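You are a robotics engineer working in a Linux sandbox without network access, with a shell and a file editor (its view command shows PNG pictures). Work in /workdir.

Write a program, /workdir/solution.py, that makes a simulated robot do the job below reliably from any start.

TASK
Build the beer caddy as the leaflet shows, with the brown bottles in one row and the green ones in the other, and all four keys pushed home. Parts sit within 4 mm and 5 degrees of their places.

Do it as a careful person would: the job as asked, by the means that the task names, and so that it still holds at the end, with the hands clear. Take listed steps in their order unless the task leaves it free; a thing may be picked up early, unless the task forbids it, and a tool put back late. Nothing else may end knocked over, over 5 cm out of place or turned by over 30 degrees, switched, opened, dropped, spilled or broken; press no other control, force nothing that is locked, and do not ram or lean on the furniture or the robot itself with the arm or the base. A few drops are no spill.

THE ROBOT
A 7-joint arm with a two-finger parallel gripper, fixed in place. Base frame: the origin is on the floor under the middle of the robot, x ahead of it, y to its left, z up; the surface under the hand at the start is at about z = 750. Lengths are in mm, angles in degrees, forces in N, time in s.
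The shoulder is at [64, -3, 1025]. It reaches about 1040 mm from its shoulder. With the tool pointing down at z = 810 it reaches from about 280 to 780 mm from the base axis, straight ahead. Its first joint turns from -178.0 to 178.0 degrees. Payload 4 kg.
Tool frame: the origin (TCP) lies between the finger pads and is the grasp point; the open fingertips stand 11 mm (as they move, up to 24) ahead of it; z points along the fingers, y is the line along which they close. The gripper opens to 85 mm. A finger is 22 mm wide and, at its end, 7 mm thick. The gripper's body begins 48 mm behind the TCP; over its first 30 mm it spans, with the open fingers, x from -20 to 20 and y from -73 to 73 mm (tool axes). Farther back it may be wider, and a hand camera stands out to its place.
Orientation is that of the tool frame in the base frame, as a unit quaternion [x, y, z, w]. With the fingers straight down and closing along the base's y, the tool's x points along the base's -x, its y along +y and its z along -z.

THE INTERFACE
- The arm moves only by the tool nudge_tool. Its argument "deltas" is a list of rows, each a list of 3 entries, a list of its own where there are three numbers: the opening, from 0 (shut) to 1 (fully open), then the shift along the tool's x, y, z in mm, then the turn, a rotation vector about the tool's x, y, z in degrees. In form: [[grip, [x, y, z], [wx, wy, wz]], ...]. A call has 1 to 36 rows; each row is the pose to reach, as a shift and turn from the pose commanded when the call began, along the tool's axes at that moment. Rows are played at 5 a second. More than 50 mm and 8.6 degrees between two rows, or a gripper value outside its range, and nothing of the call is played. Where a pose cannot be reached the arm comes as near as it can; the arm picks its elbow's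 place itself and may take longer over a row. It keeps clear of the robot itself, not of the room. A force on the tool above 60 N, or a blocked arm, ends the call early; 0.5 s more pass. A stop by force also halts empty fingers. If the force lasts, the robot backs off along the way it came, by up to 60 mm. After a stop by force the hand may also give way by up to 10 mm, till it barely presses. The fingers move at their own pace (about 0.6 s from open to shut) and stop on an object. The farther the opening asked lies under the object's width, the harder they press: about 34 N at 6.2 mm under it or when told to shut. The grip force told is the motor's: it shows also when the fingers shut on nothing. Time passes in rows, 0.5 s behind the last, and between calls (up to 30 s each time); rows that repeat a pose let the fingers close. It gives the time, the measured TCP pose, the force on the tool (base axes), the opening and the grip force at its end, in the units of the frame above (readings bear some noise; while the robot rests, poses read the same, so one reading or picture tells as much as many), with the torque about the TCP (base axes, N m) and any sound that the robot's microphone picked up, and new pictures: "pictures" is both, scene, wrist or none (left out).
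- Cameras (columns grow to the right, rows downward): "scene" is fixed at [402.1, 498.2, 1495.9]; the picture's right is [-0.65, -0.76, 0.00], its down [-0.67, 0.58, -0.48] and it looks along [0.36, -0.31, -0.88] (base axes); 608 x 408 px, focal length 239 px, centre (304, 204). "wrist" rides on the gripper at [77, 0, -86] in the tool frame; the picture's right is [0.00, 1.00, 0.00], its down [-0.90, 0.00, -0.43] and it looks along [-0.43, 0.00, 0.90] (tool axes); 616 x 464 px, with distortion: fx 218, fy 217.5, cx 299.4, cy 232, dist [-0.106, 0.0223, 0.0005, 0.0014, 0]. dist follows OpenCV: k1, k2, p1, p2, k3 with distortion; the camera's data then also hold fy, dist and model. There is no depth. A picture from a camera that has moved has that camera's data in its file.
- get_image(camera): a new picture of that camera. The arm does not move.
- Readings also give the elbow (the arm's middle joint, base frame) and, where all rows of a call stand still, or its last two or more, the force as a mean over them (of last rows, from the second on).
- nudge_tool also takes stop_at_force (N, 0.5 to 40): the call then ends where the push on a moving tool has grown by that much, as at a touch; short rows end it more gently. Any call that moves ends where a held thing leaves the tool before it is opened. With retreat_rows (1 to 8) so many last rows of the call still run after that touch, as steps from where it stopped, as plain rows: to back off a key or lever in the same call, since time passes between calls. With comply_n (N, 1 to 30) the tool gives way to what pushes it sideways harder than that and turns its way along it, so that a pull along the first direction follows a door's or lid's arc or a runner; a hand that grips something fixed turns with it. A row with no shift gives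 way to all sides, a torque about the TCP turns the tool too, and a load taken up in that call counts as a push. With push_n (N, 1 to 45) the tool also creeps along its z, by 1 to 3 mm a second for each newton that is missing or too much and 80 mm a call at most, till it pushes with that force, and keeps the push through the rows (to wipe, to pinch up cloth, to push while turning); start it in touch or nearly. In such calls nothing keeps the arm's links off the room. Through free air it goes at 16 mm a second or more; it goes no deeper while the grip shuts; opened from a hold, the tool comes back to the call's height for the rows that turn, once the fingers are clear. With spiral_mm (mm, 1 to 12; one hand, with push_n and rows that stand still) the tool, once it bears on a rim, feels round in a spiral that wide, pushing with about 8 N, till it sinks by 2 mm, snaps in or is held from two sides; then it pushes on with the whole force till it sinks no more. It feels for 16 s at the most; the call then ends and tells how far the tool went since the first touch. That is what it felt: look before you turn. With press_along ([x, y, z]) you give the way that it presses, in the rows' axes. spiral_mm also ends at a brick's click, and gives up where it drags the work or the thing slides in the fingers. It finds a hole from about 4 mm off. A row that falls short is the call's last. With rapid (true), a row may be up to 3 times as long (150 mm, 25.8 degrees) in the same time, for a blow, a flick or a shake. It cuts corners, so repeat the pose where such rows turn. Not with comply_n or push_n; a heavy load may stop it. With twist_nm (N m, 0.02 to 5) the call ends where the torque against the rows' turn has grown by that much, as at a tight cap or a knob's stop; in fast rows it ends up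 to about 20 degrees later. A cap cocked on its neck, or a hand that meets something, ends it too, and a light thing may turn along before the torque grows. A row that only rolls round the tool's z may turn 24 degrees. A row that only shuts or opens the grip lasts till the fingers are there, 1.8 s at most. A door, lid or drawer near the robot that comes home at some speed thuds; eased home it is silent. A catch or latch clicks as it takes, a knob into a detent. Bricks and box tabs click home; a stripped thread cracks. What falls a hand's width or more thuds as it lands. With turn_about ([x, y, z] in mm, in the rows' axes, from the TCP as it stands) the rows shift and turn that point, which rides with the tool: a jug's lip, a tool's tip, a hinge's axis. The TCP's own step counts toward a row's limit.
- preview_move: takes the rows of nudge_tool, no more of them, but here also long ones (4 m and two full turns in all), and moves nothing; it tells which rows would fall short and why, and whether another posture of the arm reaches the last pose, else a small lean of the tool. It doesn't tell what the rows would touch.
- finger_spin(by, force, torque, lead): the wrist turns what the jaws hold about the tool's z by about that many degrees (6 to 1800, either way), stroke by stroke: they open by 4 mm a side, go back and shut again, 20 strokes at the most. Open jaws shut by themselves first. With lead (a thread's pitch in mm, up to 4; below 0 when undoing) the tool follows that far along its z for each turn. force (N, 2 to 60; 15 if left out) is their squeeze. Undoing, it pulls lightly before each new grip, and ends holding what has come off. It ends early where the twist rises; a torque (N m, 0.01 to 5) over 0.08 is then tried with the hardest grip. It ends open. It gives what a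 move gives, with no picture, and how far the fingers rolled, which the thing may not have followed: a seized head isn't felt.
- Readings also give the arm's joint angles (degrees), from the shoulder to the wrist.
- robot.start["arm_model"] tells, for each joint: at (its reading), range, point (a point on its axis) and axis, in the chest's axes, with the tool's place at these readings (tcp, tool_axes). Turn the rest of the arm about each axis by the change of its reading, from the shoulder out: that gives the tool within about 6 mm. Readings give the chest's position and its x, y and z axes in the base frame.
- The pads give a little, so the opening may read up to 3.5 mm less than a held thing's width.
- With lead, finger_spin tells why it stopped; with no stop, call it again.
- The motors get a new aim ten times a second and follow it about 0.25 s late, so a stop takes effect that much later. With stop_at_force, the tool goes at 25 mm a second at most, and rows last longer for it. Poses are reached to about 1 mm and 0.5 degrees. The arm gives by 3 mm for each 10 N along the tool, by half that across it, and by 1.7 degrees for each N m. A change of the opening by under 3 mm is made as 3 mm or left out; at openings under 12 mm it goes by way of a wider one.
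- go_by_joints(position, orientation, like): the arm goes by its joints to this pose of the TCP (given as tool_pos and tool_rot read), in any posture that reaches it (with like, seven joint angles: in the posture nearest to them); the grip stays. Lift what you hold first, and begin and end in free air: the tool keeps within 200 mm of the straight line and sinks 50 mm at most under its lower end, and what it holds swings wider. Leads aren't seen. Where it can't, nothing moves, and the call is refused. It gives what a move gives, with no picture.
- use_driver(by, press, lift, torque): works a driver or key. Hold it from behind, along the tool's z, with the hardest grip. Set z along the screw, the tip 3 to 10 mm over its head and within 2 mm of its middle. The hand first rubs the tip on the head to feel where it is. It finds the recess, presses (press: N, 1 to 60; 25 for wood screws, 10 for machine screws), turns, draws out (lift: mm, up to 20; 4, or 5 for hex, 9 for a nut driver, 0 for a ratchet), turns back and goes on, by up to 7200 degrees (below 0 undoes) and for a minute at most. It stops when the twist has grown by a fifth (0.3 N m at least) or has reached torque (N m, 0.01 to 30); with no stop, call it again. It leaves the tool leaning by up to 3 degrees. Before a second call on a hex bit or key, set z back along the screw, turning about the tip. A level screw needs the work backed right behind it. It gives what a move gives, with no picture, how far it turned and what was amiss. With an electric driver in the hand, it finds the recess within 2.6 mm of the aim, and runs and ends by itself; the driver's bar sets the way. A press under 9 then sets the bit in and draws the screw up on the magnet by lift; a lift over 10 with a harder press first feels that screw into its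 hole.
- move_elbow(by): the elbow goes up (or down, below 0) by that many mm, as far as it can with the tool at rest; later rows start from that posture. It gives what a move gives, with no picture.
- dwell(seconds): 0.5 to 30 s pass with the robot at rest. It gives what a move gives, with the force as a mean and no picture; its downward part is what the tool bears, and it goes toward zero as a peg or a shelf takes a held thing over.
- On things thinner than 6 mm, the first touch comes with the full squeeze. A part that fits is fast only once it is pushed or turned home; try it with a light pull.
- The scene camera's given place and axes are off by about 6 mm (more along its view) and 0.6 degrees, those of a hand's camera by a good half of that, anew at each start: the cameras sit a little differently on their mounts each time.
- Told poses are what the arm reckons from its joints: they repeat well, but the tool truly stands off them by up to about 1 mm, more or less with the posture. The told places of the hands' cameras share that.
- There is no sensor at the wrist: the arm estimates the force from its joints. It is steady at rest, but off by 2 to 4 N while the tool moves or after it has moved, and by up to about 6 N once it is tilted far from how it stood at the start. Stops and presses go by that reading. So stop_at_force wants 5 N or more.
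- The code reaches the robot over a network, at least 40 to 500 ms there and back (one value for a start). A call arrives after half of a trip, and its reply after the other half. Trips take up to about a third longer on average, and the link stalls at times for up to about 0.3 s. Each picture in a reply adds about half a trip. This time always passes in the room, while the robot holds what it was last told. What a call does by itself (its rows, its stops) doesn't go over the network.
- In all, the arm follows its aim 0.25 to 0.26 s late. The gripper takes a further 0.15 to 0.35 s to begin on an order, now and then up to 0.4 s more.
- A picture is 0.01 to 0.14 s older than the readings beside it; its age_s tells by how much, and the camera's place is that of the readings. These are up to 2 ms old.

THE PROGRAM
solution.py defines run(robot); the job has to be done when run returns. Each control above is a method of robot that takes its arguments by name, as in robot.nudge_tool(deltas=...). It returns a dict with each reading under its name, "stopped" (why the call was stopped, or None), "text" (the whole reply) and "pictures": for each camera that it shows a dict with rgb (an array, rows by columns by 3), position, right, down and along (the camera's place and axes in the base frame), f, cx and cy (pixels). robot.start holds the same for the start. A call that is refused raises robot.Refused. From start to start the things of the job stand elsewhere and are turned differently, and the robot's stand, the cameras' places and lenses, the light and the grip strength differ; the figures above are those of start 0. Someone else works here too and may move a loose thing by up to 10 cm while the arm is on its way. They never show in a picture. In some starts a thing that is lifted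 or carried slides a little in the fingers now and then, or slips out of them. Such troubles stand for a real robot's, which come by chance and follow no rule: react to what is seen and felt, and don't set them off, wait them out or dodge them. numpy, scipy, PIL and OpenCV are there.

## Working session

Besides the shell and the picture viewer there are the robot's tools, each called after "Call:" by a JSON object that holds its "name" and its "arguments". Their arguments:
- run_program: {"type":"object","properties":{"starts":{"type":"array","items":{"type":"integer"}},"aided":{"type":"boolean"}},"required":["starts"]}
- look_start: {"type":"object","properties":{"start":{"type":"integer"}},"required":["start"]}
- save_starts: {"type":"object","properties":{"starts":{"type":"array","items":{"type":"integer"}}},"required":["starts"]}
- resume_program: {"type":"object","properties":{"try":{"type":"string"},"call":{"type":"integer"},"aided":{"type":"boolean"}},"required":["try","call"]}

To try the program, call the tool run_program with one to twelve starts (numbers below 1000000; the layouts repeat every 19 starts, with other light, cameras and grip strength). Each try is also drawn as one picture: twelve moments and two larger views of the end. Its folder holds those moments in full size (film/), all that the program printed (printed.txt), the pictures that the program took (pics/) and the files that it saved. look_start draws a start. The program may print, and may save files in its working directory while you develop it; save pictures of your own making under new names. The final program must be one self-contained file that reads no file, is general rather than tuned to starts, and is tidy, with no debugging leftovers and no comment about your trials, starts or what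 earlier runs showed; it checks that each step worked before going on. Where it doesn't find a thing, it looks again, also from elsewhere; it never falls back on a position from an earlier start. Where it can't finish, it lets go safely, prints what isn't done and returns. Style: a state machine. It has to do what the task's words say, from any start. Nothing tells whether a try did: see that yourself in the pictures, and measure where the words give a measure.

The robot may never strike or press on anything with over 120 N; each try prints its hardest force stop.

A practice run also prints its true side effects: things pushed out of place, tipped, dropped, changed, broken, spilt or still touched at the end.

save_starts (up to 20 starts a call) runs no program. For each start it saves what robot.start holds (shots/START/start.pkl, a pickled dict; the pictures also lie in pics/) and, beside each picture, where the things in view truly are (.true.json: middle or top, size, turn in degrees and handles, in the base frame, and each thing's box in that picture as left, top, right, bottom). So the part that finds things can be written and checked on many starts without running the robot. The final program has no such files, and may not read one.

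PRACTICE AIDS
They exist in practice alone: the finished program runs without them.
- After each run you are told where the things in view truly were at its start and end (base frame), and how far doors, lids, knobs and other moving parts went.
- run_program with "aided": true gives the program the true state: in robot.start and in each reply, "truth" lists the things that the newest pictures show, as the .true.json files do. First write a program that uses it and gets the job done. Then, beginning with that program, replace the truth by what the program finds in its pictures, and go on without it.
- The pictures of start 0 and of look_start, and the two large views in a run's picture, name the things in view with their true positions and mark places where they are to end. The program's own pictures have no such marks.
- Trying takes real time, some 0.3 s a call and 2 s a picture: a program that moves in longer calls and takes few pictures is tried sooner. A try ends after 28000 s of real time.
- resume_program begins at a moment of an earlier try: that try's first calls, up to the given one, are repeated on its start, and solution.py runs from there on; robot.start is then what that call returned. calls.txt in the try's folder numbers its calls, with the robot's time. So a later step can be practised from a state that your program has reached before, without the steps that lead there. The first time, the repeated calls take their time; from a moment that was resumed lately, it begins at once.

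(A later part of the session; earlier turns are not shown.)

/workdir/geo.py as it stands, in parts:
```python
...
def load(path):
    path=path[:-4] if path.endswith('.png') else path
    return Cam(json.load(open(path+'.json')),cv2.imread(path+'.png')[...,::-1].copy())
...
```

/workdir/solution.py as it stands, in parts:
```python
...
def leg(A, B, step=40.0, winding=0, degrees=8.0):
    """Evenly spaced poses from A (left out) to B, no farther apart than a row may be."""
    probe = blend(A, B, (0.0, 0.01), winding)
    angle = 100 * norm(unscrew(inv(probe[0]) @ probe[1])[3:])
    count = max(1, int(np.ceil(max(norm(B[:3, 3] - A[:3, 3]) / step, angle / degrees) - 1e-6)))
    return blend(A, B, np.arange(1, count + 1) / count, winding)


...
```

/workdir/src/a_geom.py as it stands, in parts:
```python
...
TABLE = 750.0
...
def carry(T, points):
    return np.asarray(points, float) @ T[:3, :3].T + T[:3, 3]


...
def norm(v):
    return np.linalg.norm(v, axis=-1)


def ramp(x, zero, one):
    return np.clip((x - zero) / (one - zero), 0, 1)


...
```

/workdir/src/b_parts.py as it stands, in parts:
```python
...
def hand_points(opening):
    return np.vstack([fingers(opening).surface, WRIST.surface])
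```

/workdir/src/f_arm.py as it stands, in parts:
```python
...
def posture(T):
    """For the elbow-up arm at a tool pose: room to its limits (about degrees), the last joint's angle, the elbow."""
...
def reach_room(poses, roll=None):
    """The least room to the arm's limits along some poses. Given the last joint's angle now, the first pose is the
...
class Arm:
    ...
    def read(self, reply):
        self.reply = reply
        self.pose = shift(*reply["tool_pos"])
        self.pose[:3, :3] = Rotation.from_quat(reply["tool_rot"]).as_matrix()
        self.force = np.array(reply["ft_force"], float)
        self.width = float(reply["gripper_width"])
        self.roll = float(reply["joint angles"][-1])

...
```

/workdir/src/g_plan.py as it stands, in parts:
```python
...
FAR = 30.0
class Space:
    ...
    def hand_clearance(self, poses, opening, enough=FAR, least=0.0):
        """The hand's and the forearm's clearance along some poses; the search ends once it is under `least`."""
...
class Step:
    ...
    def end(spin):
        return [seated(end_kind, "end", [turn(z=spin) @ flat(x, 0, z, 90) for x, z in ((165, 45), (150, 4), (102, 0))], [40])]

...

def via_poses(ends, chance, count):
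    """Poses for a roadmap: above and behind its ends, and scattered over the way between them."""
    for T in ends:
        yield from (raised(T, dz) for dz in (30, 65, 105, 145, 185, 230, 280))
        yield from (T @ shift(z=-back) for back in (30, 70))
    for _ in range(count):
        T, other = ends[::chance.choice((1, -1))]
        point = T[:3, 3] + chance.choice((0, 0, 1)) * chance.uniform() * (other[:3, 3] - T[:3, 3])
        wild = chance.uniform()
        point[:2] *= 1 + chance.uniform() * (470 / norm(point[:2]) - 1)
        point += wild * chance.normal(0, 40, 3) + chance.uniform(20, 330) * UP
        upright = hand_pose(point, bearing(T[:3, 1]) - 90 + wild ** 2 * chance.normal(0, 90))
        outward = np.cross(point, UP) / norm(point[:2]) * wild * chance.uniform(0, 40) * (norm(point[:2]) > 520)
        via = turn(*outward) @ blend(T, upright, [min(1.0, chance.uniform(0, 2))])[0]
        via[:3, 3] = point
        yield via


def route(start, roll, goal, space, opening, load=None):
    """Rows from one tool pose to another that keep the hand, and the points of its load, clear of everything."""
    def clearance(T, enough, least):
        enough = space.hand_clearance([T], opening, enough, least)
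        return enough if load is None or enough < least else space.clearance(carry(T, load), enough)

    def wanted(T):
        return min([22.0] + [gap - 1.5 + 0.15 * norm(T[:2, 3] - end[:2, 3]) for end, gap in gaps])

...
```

```bash
cd /workdir && python3 - <<'E'
s=open('src/g_plan.py').read()
a=s.index('def route(')
s=s[:a]+'''def roadmap_route(start, roll, goal, clearance, lowest, margin, count):
    """Searches a roadmap of about `count` poses for rows that keep a margin, or what there is of it near the ends.
    High ways are preferred."""
    def wanted(T):
        return min([margin] + [gap - 1.5 + 0.15 * norm(T[:2, 3] - end[:2, 3]) for end, gap in gaps])

    def clear(T):
        return clearance(T, wanted(T), wanted(T)) >= wanted(T)

    @functools.cache
    def stretch(i, j):
        for winding in (0, 1, -1):
            if reach_room([nodes[i]] + leg(nodes[i], nodes[j], 40, winding), rolls[i]) >= 0:
                poses = leg(nodes[i], nodes[j], 0.7 * margin, winding, margin / 5)
                if not all(map(clear, poses[2::4] + poses[0::4] + poses[1::2])):
                    return None
                pace = 16 + 24 * ramp(min(map(wanted, poses)), 5, 20)
                return leg(nodes[i], nodes[j], pace, winding, 2 + pace / 7) + [nodes[j]]
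        return None

    gaps = [(T, clearance(T, FAR, -np.inf)) for T in (start, goal)]
    nodes = [start, goal] + [T for T in via_poses((start, goal), count) if reach_room([T]) > 4 and clear(T)]
    rolls = [roll] + [posture(T)[1] for T in nodes[1:]]
    places = np.array([np.r_[T[:2, 3], 1.5 * angle, T[2, 3], 150 * T[:3, 2]] for T, angle in zip(nodes, rolls)])
    heights = np.array([lowest(T) for T in nodes])
    risk = 6 * ramp(np.minimum(heights[:, None], heights), TABLE + 295, TABLE + 50)
    lengths = 40 + norm(places[:, None] - places) + risk * np.maximum(norm(places[:, None, :3] - places[:, :3]) - 60, 0)
    for _ in range(4 * count):
        before, path = csgraph.dijkstra(lengths, indices=0, return_predecessors=True)[1], [1]
        while path[0] > 0:
            path.insert(0, int(before[path[0]]))
        if path[0] < 0:
            break
        blocked = next((pair for pair in zip(path, path[1:]) if stretch(*pair) is None), None)
        if blocked is None:
            return [T for pair in zip(path, path[1:]) for T in stretch(*pair)]
        lengths[blocked] = 0
    return None


def route(start, roll, goal, space, opening, load=None):
    """Rows from one tool pose to another that keep the hand, and the points of its load, clear of everything."""
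    def clearance(T, enough, least):
        enough = space.hand_clearance([T], opening, enough, least)
        return enough if load is None or enough < least else space.clearance(carry(T, load), enough)

    def lowest(T):
        return carry(T, hand_points(opening) if load is None else load)[:, 2].min()

    tries = (roadmap_route(start, roll, goal, clearance, lowest, *effort) for effort in ((22, 50), (14, 120), (7, 200)))
    return next(filter(None, tries), None)
'''
s=s.replace('''def via_poses(ends, chance, count):
    """Poses for a roadmap: above and behind its ends, and scattered over the way between them."""
''','''def via_poses(ends, count):
    """Poses for a roadmap: above and behind its ends, and scattered over the way between them."""
    chance = np.random.default_rng(count)
''')
s=s.replace(" * wild * chance.uniform(0, 40) * (norm(point[:2]) > 520)"," * wild * chance.uniform(0, 35)")
open('src/g_plan.py','w').write(s)
E
export OMP_NUM_THREADS=1;(timeout 560 python3 t19.py 0 0 1 2 3 4 5 6 7 8 9 > v/o1.txt 2>&1 &  timeout 560 python3 t19.py 0 10 11 12 13 14 15 16 17 18 > v/o2.txt 2>&1; wait); cat v/o1.txt v/o2.txt | grep -E "==|NO|Error|(1[0-9]|[5-9])\.[0-9]s (\||->)"
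```

```text
== 0 site (470, 99, 90) 12s
== 1 site (420, 10, 90) 13s
== 2 site (445, -50, 90) 16s
== 3 site (545, 17, 80) 8s
== 4 site (445, -90, 90) 14s
== 5 site (470, -49, 90) 13s
== 6 site (470, -101, 90) 14s
== 7 site (495, -42, 90) 9s
   17 handle key NO PLAN 0s []
== 8 site (495, -40, 90) 8s
== 9 site (470, 44, 90) 13s
== 10 site (520, -96, 90) 13s
== 11 site (445, -93, 90) 12s
== 12 site (520, -48, 90) 13s
== 13 site (445, 93, 90) 11s
== 14 site (520, 4, 90) 10s
== 15 site (445, 57, 90) 14s
== 16 site (495, -31, 90) 7s
== 17 site (470, -97, 90) 15s
== 18 site (495, 48, 90) 8s
```

```bash
cd /workdir
grep -n "mount" t*.py | head -20; sed -n 1,200p src/g_plan.py | sed -n 95,160p
```

```text
t1.py:8:f=fit_edges(vs,lay,[10,10,.01,3,3,3,3,.5,.5,.5],(8,6,4,3,2,2),mount=lambda x:screw(x[4:]))
t1.py:10:f=fit_edges(vs,lay,[10,10,5,3,3,3,3,.5,.5,.5],(3,2,2),mount=lambda x:screw(x[4:]),start=f.values)
t1.py:16:np.save('mount0.npy',M)
t5.py:5:    t=truth(k); mount=np.eye(4); vs=[loadview(p,mount) for p in survey_paths(k)]
t5.py:11:    fit=fit_edges(vs,lambda v,_:[(FLOOR,F@flat(v[0],v[1],0,v[2]))],[3,3,2,5,5,5,.6,.6,.6],reaches=(6,4,3,2,2),mount=lambda v:screw(v[3:9]))
t5.py:14:    fit2=fit_edges(vs,lay,[3,3,2,5,5,5,.6,.6,.6,3,3,2,3,3,2],reaches=(3,2,2),mount=lambda v:screw(v[3:9]),start=np.r_[fit.values,np.zeros(6)])
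t5.py:17:    out[k]=dict(mount=screw(v[3:9]),F=F@flat(v[0],v[1],0,v[2]),R=R@flat(v[9],v[10],0,v[11]),H=H@flat(v[12],v[13],0,v[14]))

def strain(poses, room, clearance, wanted):
    """What speaks against working at these tool poses."""
    lean = np.degrees(np.arccos(-poses[0][2, 2]))
    return (lean / 40) ** 2 + 3 * ramp(room, 35, 0) ** 2 + 4 * ramp(clearance, wanted, 1) ** 2


def nearest_first(kind, pose, grasp):
    """The part's pose under each of its symmetries, with the tool's pose; the most upright and relaxed ones first."""
    offers = []
    for spin in kind.symmetries:
        T = pose @ spin @ grasp.hold
        room = reach_room([T]) if T[2, 2] < 0.05 else -1
        if room > 2:
            offers.append((strain([T], room, FAR, 9), spin))
    return sorted(offers, key=lambda offer: offer[0])


def best_hold(kind, way, grasp, space):
    """The best (cost, symmetry) for holding a part by a grasp along a way, and for the open hand at the way's end."""
    best = np.inf, None
    tight = 1.5 if kind in (key_kind, short_kind) else 2.5
    for bound, spin in nearest_first(kind, way[-1], grasp):
        if bound >= best[0]:
            break
        held = [T @ spin @ grasp.hold for T in reversed(way)]
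        away = [held[0] @ shift(z=-back) for back in np.linspace(0, STANDOFF, 5)]
        clearance = space.hand_clearance(away[:1], grasp.opening, 9, tight)
        room = reach_room(away[:0:-1] + held) if clearance >= tight else -1
        if room > 2:
            clearance = space.hand_clearance(away[1:], grasp.opening, clearance, tight)
            clearance = space.hand_clearance(held, grasp.width, clearance, tight)
            cost = strain(held, room, clearance, 3 * tight)
            if clearance >= tight and cost < best[0]:
                best = cost, spin
    return best


def lift_way(kind, pose):
    """A loose part's way up from where it is, last pose first."""
    return [raised(pose, dz) for dz in ((0,) if kind is floor_kind else (45, 30, 15, 0))]


class Holds:
    """The grasps that work along a way, found as they are asked for."""

    def __init__(self, kind, way, space, shunned=()):
        self.kind, self.way, self.space = kind, way, space
        self.known = {grasp: (np.inf, None) for grasp in shunned}

    def __call__(self, grasp):
        if grasp not in self.known:
            self.known[grasp] = best_hold(self.kind, self.way, grasp, self.space)
        return self.known[grasp]


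def shared_grasp(places, bound=np.inf):
    """The cheapest (cost, grasp) that works at all of some places, given as Holds."""
    best = bound, None
    for grasp in sorted(places[0].kind.grasps, key=lambda g: g.cost):
        cost = grasp.cost
        if cost >= best[0]:
            break
        for holds in sorted(places, key=lambda holds: grasp not in holds.known):
            cost += holds(grasp)[0] if cost < best[0] else 0
        if cost < best[0]:
```

```bash
cd /workdir && cat runs/005_start0/printed.txt | cut -c1-400 | head -40; cat e5.py; python3 -c "
import pickle
s=pickle.load(open('shots/0/start.pkl','rb')); print([k for k in s]); print(s['text'][:1500]); print([ (j['range']) for j in s['arm_model']['joints']] if 'joints' in s['arm_model'] else s['arm_model'])"
```

```text
go 8 w0 t 2.3 p [ 450.3   99.4 1149.6] err [-0.67 -0.04  0.4   0.26 -0.02  0.  ] F [-0.2 -0.3  1.1] w 85.2 q [ 27  12  17  74  -4  95 110] model [ 14  12   0  73   0  94 106] 
go 8 w0 t 6.1 p [ 468.4 -111.  1120.4] err [ 0.4  -0.03 -0.4   0.    0.    0.04] F [-2.2  1.  -0.4] w 30.4 q [ 17  18  46  76 -13  91  23] model [-15  15   0  75   0  90  10] 
grip t 11.0 p [ 468.3 -111.   821.3] err [ 0.3  -0.03 -0.3  -0.11  0.   -0.19] F [-1.6 -0.7  0.8] w 6.0 q [  9  36  36 110 -30  43  39] model [-15  33   0 109   0  38  10] 
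go 8 w0 t 15.2 p [ 450.     0.  1200.9] err [ 0.    0.   -0.9  -0.11  0.   -0.19] F [-1.  -1.4  1.7] w 6.0 q [ 32  13  45  66 -10 104   5] model [  0  12   0  65   0 103  -5] 
go -5 w0 t 19.5 p [ 431.2  429.5 1272.4] err [ 0.04  0.47  0.07 -0.14  0.07 -0.06] F [-4.6 -1.4 -0.1] w 6.0 q [139 -16  77 126 -22 -38 -28] model [ 49  -1   0 124  -1 -33 -61] 
show t 21.7 p [ 431.1  429.8 1372.9] err [ 0.04 -0.09  0.23  0.15  0.14  0.05] F [-3.9 -0.2  2.5] w 6.0 q [112 -14  50 111 -43 -20 -10] model [ 49  -7   0 110  -1 -13 -61] 
go -16 w0 t 27.0 p [ 450.    -0.1 1200.3] err [ 0.01  0.1  -0.3  -0.24 -0.22  0.04] F [-1.6  2.  -1. ] w 6.0 q [ 35  14  50  66 -11 105   6] model [  0  12   0  65   0 104  -5] 
elbow t 27.9 p [ 449.7   -0.2 1200.3] err [-0.28  0.23 -0.3  -0.11  0.   -0.07] F [-2.   1.8 -0.8] w 6.0 q [ 35  14  50  66 -11 105   6] model [  0  11   0  65   0 103  -5] 
chest axes: [[1.0, 0.0, 0.0], [0.0, 1.0, 0.0], [0.0, 0.0, 1.0]]
go 8 w0 t 30.3 p [ 467.6 -111.1  880.4] err [-0.39  0.13  0.6  -0.12 -0.11 -0.07] F [0.3 0.4 1.2] w 6.0 q [ 15  31  44 106 -27  53  36] model [-15  27   0 105   0  48  10] 
back t 32.1 p [ 468.  -111.2  822.3] err [ 0.02  0.2  -0.3  -0.11  0.   -0.07] F [-1.4 -0.5  1.1] w 6.0 q [ 11  37  38 110 -32  44  41] model [-15  33   0 109   0  38  10] 
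go 8 w0 t 36.5 p [ 543.8 -161.6 1120. ] err [-0.23 -0.38  0.   -0.11  0.   -0.07] F [-0.9 -1.9  1. ] w 30.0 q [  4  31  47  57 -22  99  29] model [-18  28   0  56   0  96  13] 
grip t 41.6 p [ 543.6 -161.9  826. ] err [-0.41 -0.06  0.   -0.11  0.   -0.07] F [-2.   1.   2.7] w 6.0 q [  5  46  40  92 -34  55  41] model [-18  41   0  91   0  48  13] 
go 8 w0 t 46.6 p [ 450.8    0.4 1199.5] err [ 0.76 -0.47  0.5  -0.12 -0.11 -0.07] F [-1.5  0.   1.4] w 6.0 q [ 35  14  50  66 -11 104   6] model [  0  12   0  65   0 103  -5] 
go -2 w0 t 50.6 p [ 437.7  421.5 1255. ] err [ 0.68  0.61  0.27  0.31  0.06 -0.1 ] F [-4.1 -0.7  0.9] w 6.0 q [145 -22  81 128 -21 -43 -24] model [ 47   1   0 127   4 -38 -65] 
show t 53.6 p [ 436.7  422.2 1354.8] err [-0.48  0.21  0.15  0.16  0.02 -0.16] F [-5.4  0.   0.2] w 6.0 q [119 -16  56 114 -38 -23 -11] model [ 47  -6   0 113   7 -17 -68] 
go -15 w0 t 58.7 p [ 449.1    0.1 1200.4] err [-0.91 -0.02 -0.4   0.1  -0.23 -0.07] F [-0.2 -1.5 -0.6] w 6.0 q [ 38  14  55  66 -12 105   8] model [  0  12   0  65   0 104  -5] 
elbow t 60.4 p [ 449.8   -0.1 1200.1] err [-0.19  0.12 -0.1   0.11 -0.   -0.19] F [-0.5 -1.2 -0.8] w 6.0 q [ 23  12  32  66  -7 104   2] model [  0  11   0  65   0 103  -5] 
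chest axes: [[1.0, 0.0, 0.0], [0.0, 1.0, 0.0], [0.0, 0.0, 1.0]]
go 8 w0 t 63.1 p [ 544.2 -162.4  886. ] err [ 0.23  0.38  0.    0.11 -0.   -0.07] F [-1.1  0.6 -0.1] w 6.0 q [ -2  38  28  88 -19  60  30] model [-19  36   0  87   0  57  14] 
back t 64.9 p [ 543.7 -162.2  827.2] err [-0.28  0.23 -0.2   0.11 -0.   -0.07] F [-1.  -2.1  1.6] w 6.0 q [ -2  42  27  91 -23  52  33] model [-19  41   0  91   0  49  14] 
go 8 w0 t 69.1 p [ 540.1 -206.1 1120.6] err [ 0.11  0.09 -0.6   0.    0.11 -0.19] F [-0.1 -0.8  1.4] w 30.0 q [ -9  31  31  53 -16  99  29] model [-23  30   0  53   0  97  18] 
grip t 74.2 p [ 539.9 -206.3  837.9] err [-0.07  0.31  0.1   0.11 -0.   -0.07] F [-0.2 -1.3  1.2] w 8.8 q [ -8  43  26  88 -22  54  36] model [-23  41   0  87   0  52  18] 
go 8 w0 t 79.2 p [ 450.5   -0.7 1200.2] err [ 0.56  0.65 -0.2   0.11 -0.   -0.07] F [-1.9 -0.1 -0.7] w 8.8 q [ 20  12  27  66  -6 104   1] model [  0  12   0  65   0 103  -5] 
go 3 w0 t 84.9 p [ 445.1  408.7 1229.2] err [ 0.67 -0.05  0.43 -0.09 -0.05  0.08] F [-4.7  0.4  1. ] w 8.8 q [  51    3    8  130 -171   44  112] model [  44    3    0  130 -172   43  113] 
show t 87.8 p [ 445.2  409.  1328.4] err [ 0.19  0.59  0.72 -0.03 -0.17  0.04] F [-5.5 -1.9  1. ] w 8.8 q [  51   -6    7  117 -167   22  107] model [  44   -5    0  117 -165   22  104] 
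go 8 w0 t 94.8 p [ 449.7   -1.7 1201.2] err [-0.15  1.72 -1.2  -0.01 -0.23  0.39] F [-0.8  0.5  0.1] w 8.8 q [ 22  12  32  66  -6 104   2] model [  0  12   0  65   0 104  -5] 
elbow t 95.7 p [ 449.9    0.1 1200.8] err [-0.11 -0.09 -0.8  -0.01 -0.34  0.16] F [-0.8 -0.5 -0.8] w 8.8 q [ 23  12  32  66  -7 104   2] model [  0  12   0  65   0 104  -5] 
chest axes: [[1.0, 0.0, 0.0], [0.0, 1.0, 0.0], [0.0, 0.0, 1.0]]
go 8 w0 t 98.3 p [ 540.  -205.8  898.5] err [-0.02 -0.2  -0.5   0.1  -0.35  0.16] F [-0.7 -0.6  0.9] w 8.8 q [ -5  39  32  84 -22  64  36] model [-23  37   0  83   0  61  18] 
back t 100.1 p [ 539.7 -205.9  839.2] err [-0.31 -0.07 -0.2  -0.01 -0.34  0.16] F [-1.2  0.5  0.8] w 8.8 q [ -6  43  29  88 -24  56  37] model [-23  41   0  87   0  52  18] 
go 8 w0 t 105.4 p [ 532.6 -293.3 1061.3] err [ 0.54 -0.75 -0.3  -0.11  0.12  0.16] F [-2.6 -0.1  2.5] w 30.0 q [-17  37  33  56 -19  92  39] model [-32  35   0  55   0  90  27] 
grip t 109.9 p [ 531.8 -294.  1021.5] err [-0.2   0.02 -0.5  -0.11  0.    0.16] F [-1.4 -0.2  0.7] w 11.5 q [-16  37  34  62 -20  86  40] model [-32  35   0  61   0  83  27] 
go 8 w0 t 114.2 p [ 449.7    0.2 1200.2] err [-0.32 -0.17 -0.2  -0.11  0.    0.16] F [-1.5 -2.  -3.2] w 11.5 q [ 22  12  30  66  -6 104   1] model [  0  11   0  65   0 103  -5] 
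go 5 w0 t 119.8 p [ 434.6  389.7 1220.2] err [ 0.33 -0.   -0.81 -0.03 -0.17  0.04] F [-2.7 -0.6 -0.2] w 11.5 q [  47    2    5  134 -169   46  111] model [  42    2    0  134 -170   46  111] 
show t 122.8 p [ 435.2  390.6 1320.2] err [ 0.21 -0.07  0.27 -0.03 -0.17  0.04] F [-4.7  0.3  0.1] w 11.5 q [  47   -8    4  121 -163   23  103] model [  42   -8    0  120 -162   24  102] 
show t 126.1 p [ 332.3  293.7 1347.2] err [ 0.39 -0.68 -0.34 -0.12 -0.24  0.06] F [-2.3  1.9 -0.6] w 11.5 q [  48  -32    3  128 -150    7   90] model [  40  -32    0  128 -123   11   62] 
go 6 w0 t 133.6 p [ 450.4   -0.3 1199.6] err [ 0.42  0.26  0.4  -0.01 -0.23  0.16] F [-2.  -0.2 -0.4] w 11.5 q [ 15  12  21  66  -4 104  -1] model [  0  12   0  65   0 103  -5] 
elbow t 134.4 p [ 450.3   -0.2 1199.9] err [ 0.32  0.17  0.1  -0.   -0.11  0.16] F [-2.1 -0.2 -0.3] w 11.5 q [ 15  12  21  66  -4 104  -1] model [  0  12   0  65   0 103  -5] 
chest axes: [[1.0, 0.0, 0.0], [0.0, 1.0, 0.0], [0.0, 0.0, 1.0]]
def run(robot):
    a=Arm(robot)
    a.move(raised(a.aim,1130-a.aim[2,3]))
    for p,h in [((430,-280,1130),-125),((450,0,1130),-90),((430,330,1130),-50),((430,470,1110),-75),((540,330,1080),205),((600,60,1080),180),((470,180,1130),105),((470,-150,1130),75)]:
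        T=hand_pose(p,h)
        best=None
        for w in (0,1,-1):
            q=a.joints; room=99
            for P in leg(a.aim,T,40,w):
                q2=posture(P,q); room=min(room,joint_room(q2)); q=q if q2 is None else q2
            room=min(room,8)-abs(w)*.1
            if best is None or room>best[0]: best=(room,w)
        ok=a.move(T,winding=best[1],rest=1,pictures='wrist')
        if not ok or best[0]<3: print(p,h,best,ok,a.joints)
['stopped', 'text', 'time', 'tool_pos', 'tool_rot', 'ft_force', 'ft_torque', 'gripper_width', 'finger_force', 'joint angles', 'elbow', 'chest position', 'chest axes', 'pictures', 'arm_model']
time: 0.0
tool_pos: [316.9, 333.3, 1036.9]
tool_rot: [0.0, 1.0, 0.0, 0.0]
ft_force: [-0.1, 0.0, 0.0]
ft_torque: [-0.01, -0.01, 0.0]
gripper_width: 85.2
finger_force: 0.0
joint angles: [51.5, 16.2, -0.9, 88.9, 0.3, 74.8, 127.6]
elbow: [136.9, 89.1, 1428.9]
chest position: [0.2, 0.1, 1024.8]
chest axes: [[1.0, 0.0, 0.0], [0.0, 1.0, 0.0], [0.0, 0.0, 1.0]]
{'at': [51.48, 16.25, -0.93, 88.95, 0.25, 74.84, 127.57], 'range': [[-175.0, 175.0], [-126.0, 126.0], [-175.0, 175.0], [2.0, 145.0], [-175.0, 175.0], [-117.0, 117.0], [-175.0, 175.0]], 'point': [[60.0, 0.0, -128.4], [64.2, -3.3, 0.0], [105.8, 38.7, 202.0], [137.5, 88.7, 404.0], [255.0, 252.0, 349.4], [317.2, 333.1, 321.6], [317.0, 333.2, 154.2]], 'axis': [[0.0, 0.0, 1.0], [-0.7824, 0.6228, 0.0], [-0.1742, -0.2189, -0.9601], [-0.7919, 0.6106, 0.0045], [-0.5883, -0.765, 0.262], [-0.7926, 0.6097, 0.0003], [0.0005, 0.0003, 1.0]], 'slides': [False, False, False, False, False, False, False], 'tcp': [316.9, 333.2, 12.1], 'tool_axes': [[-1.0, 0.0, 0.0005], [0.0, 1.0, -0.0003], [-0.0005, -0.0003, -1.0]]}
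```

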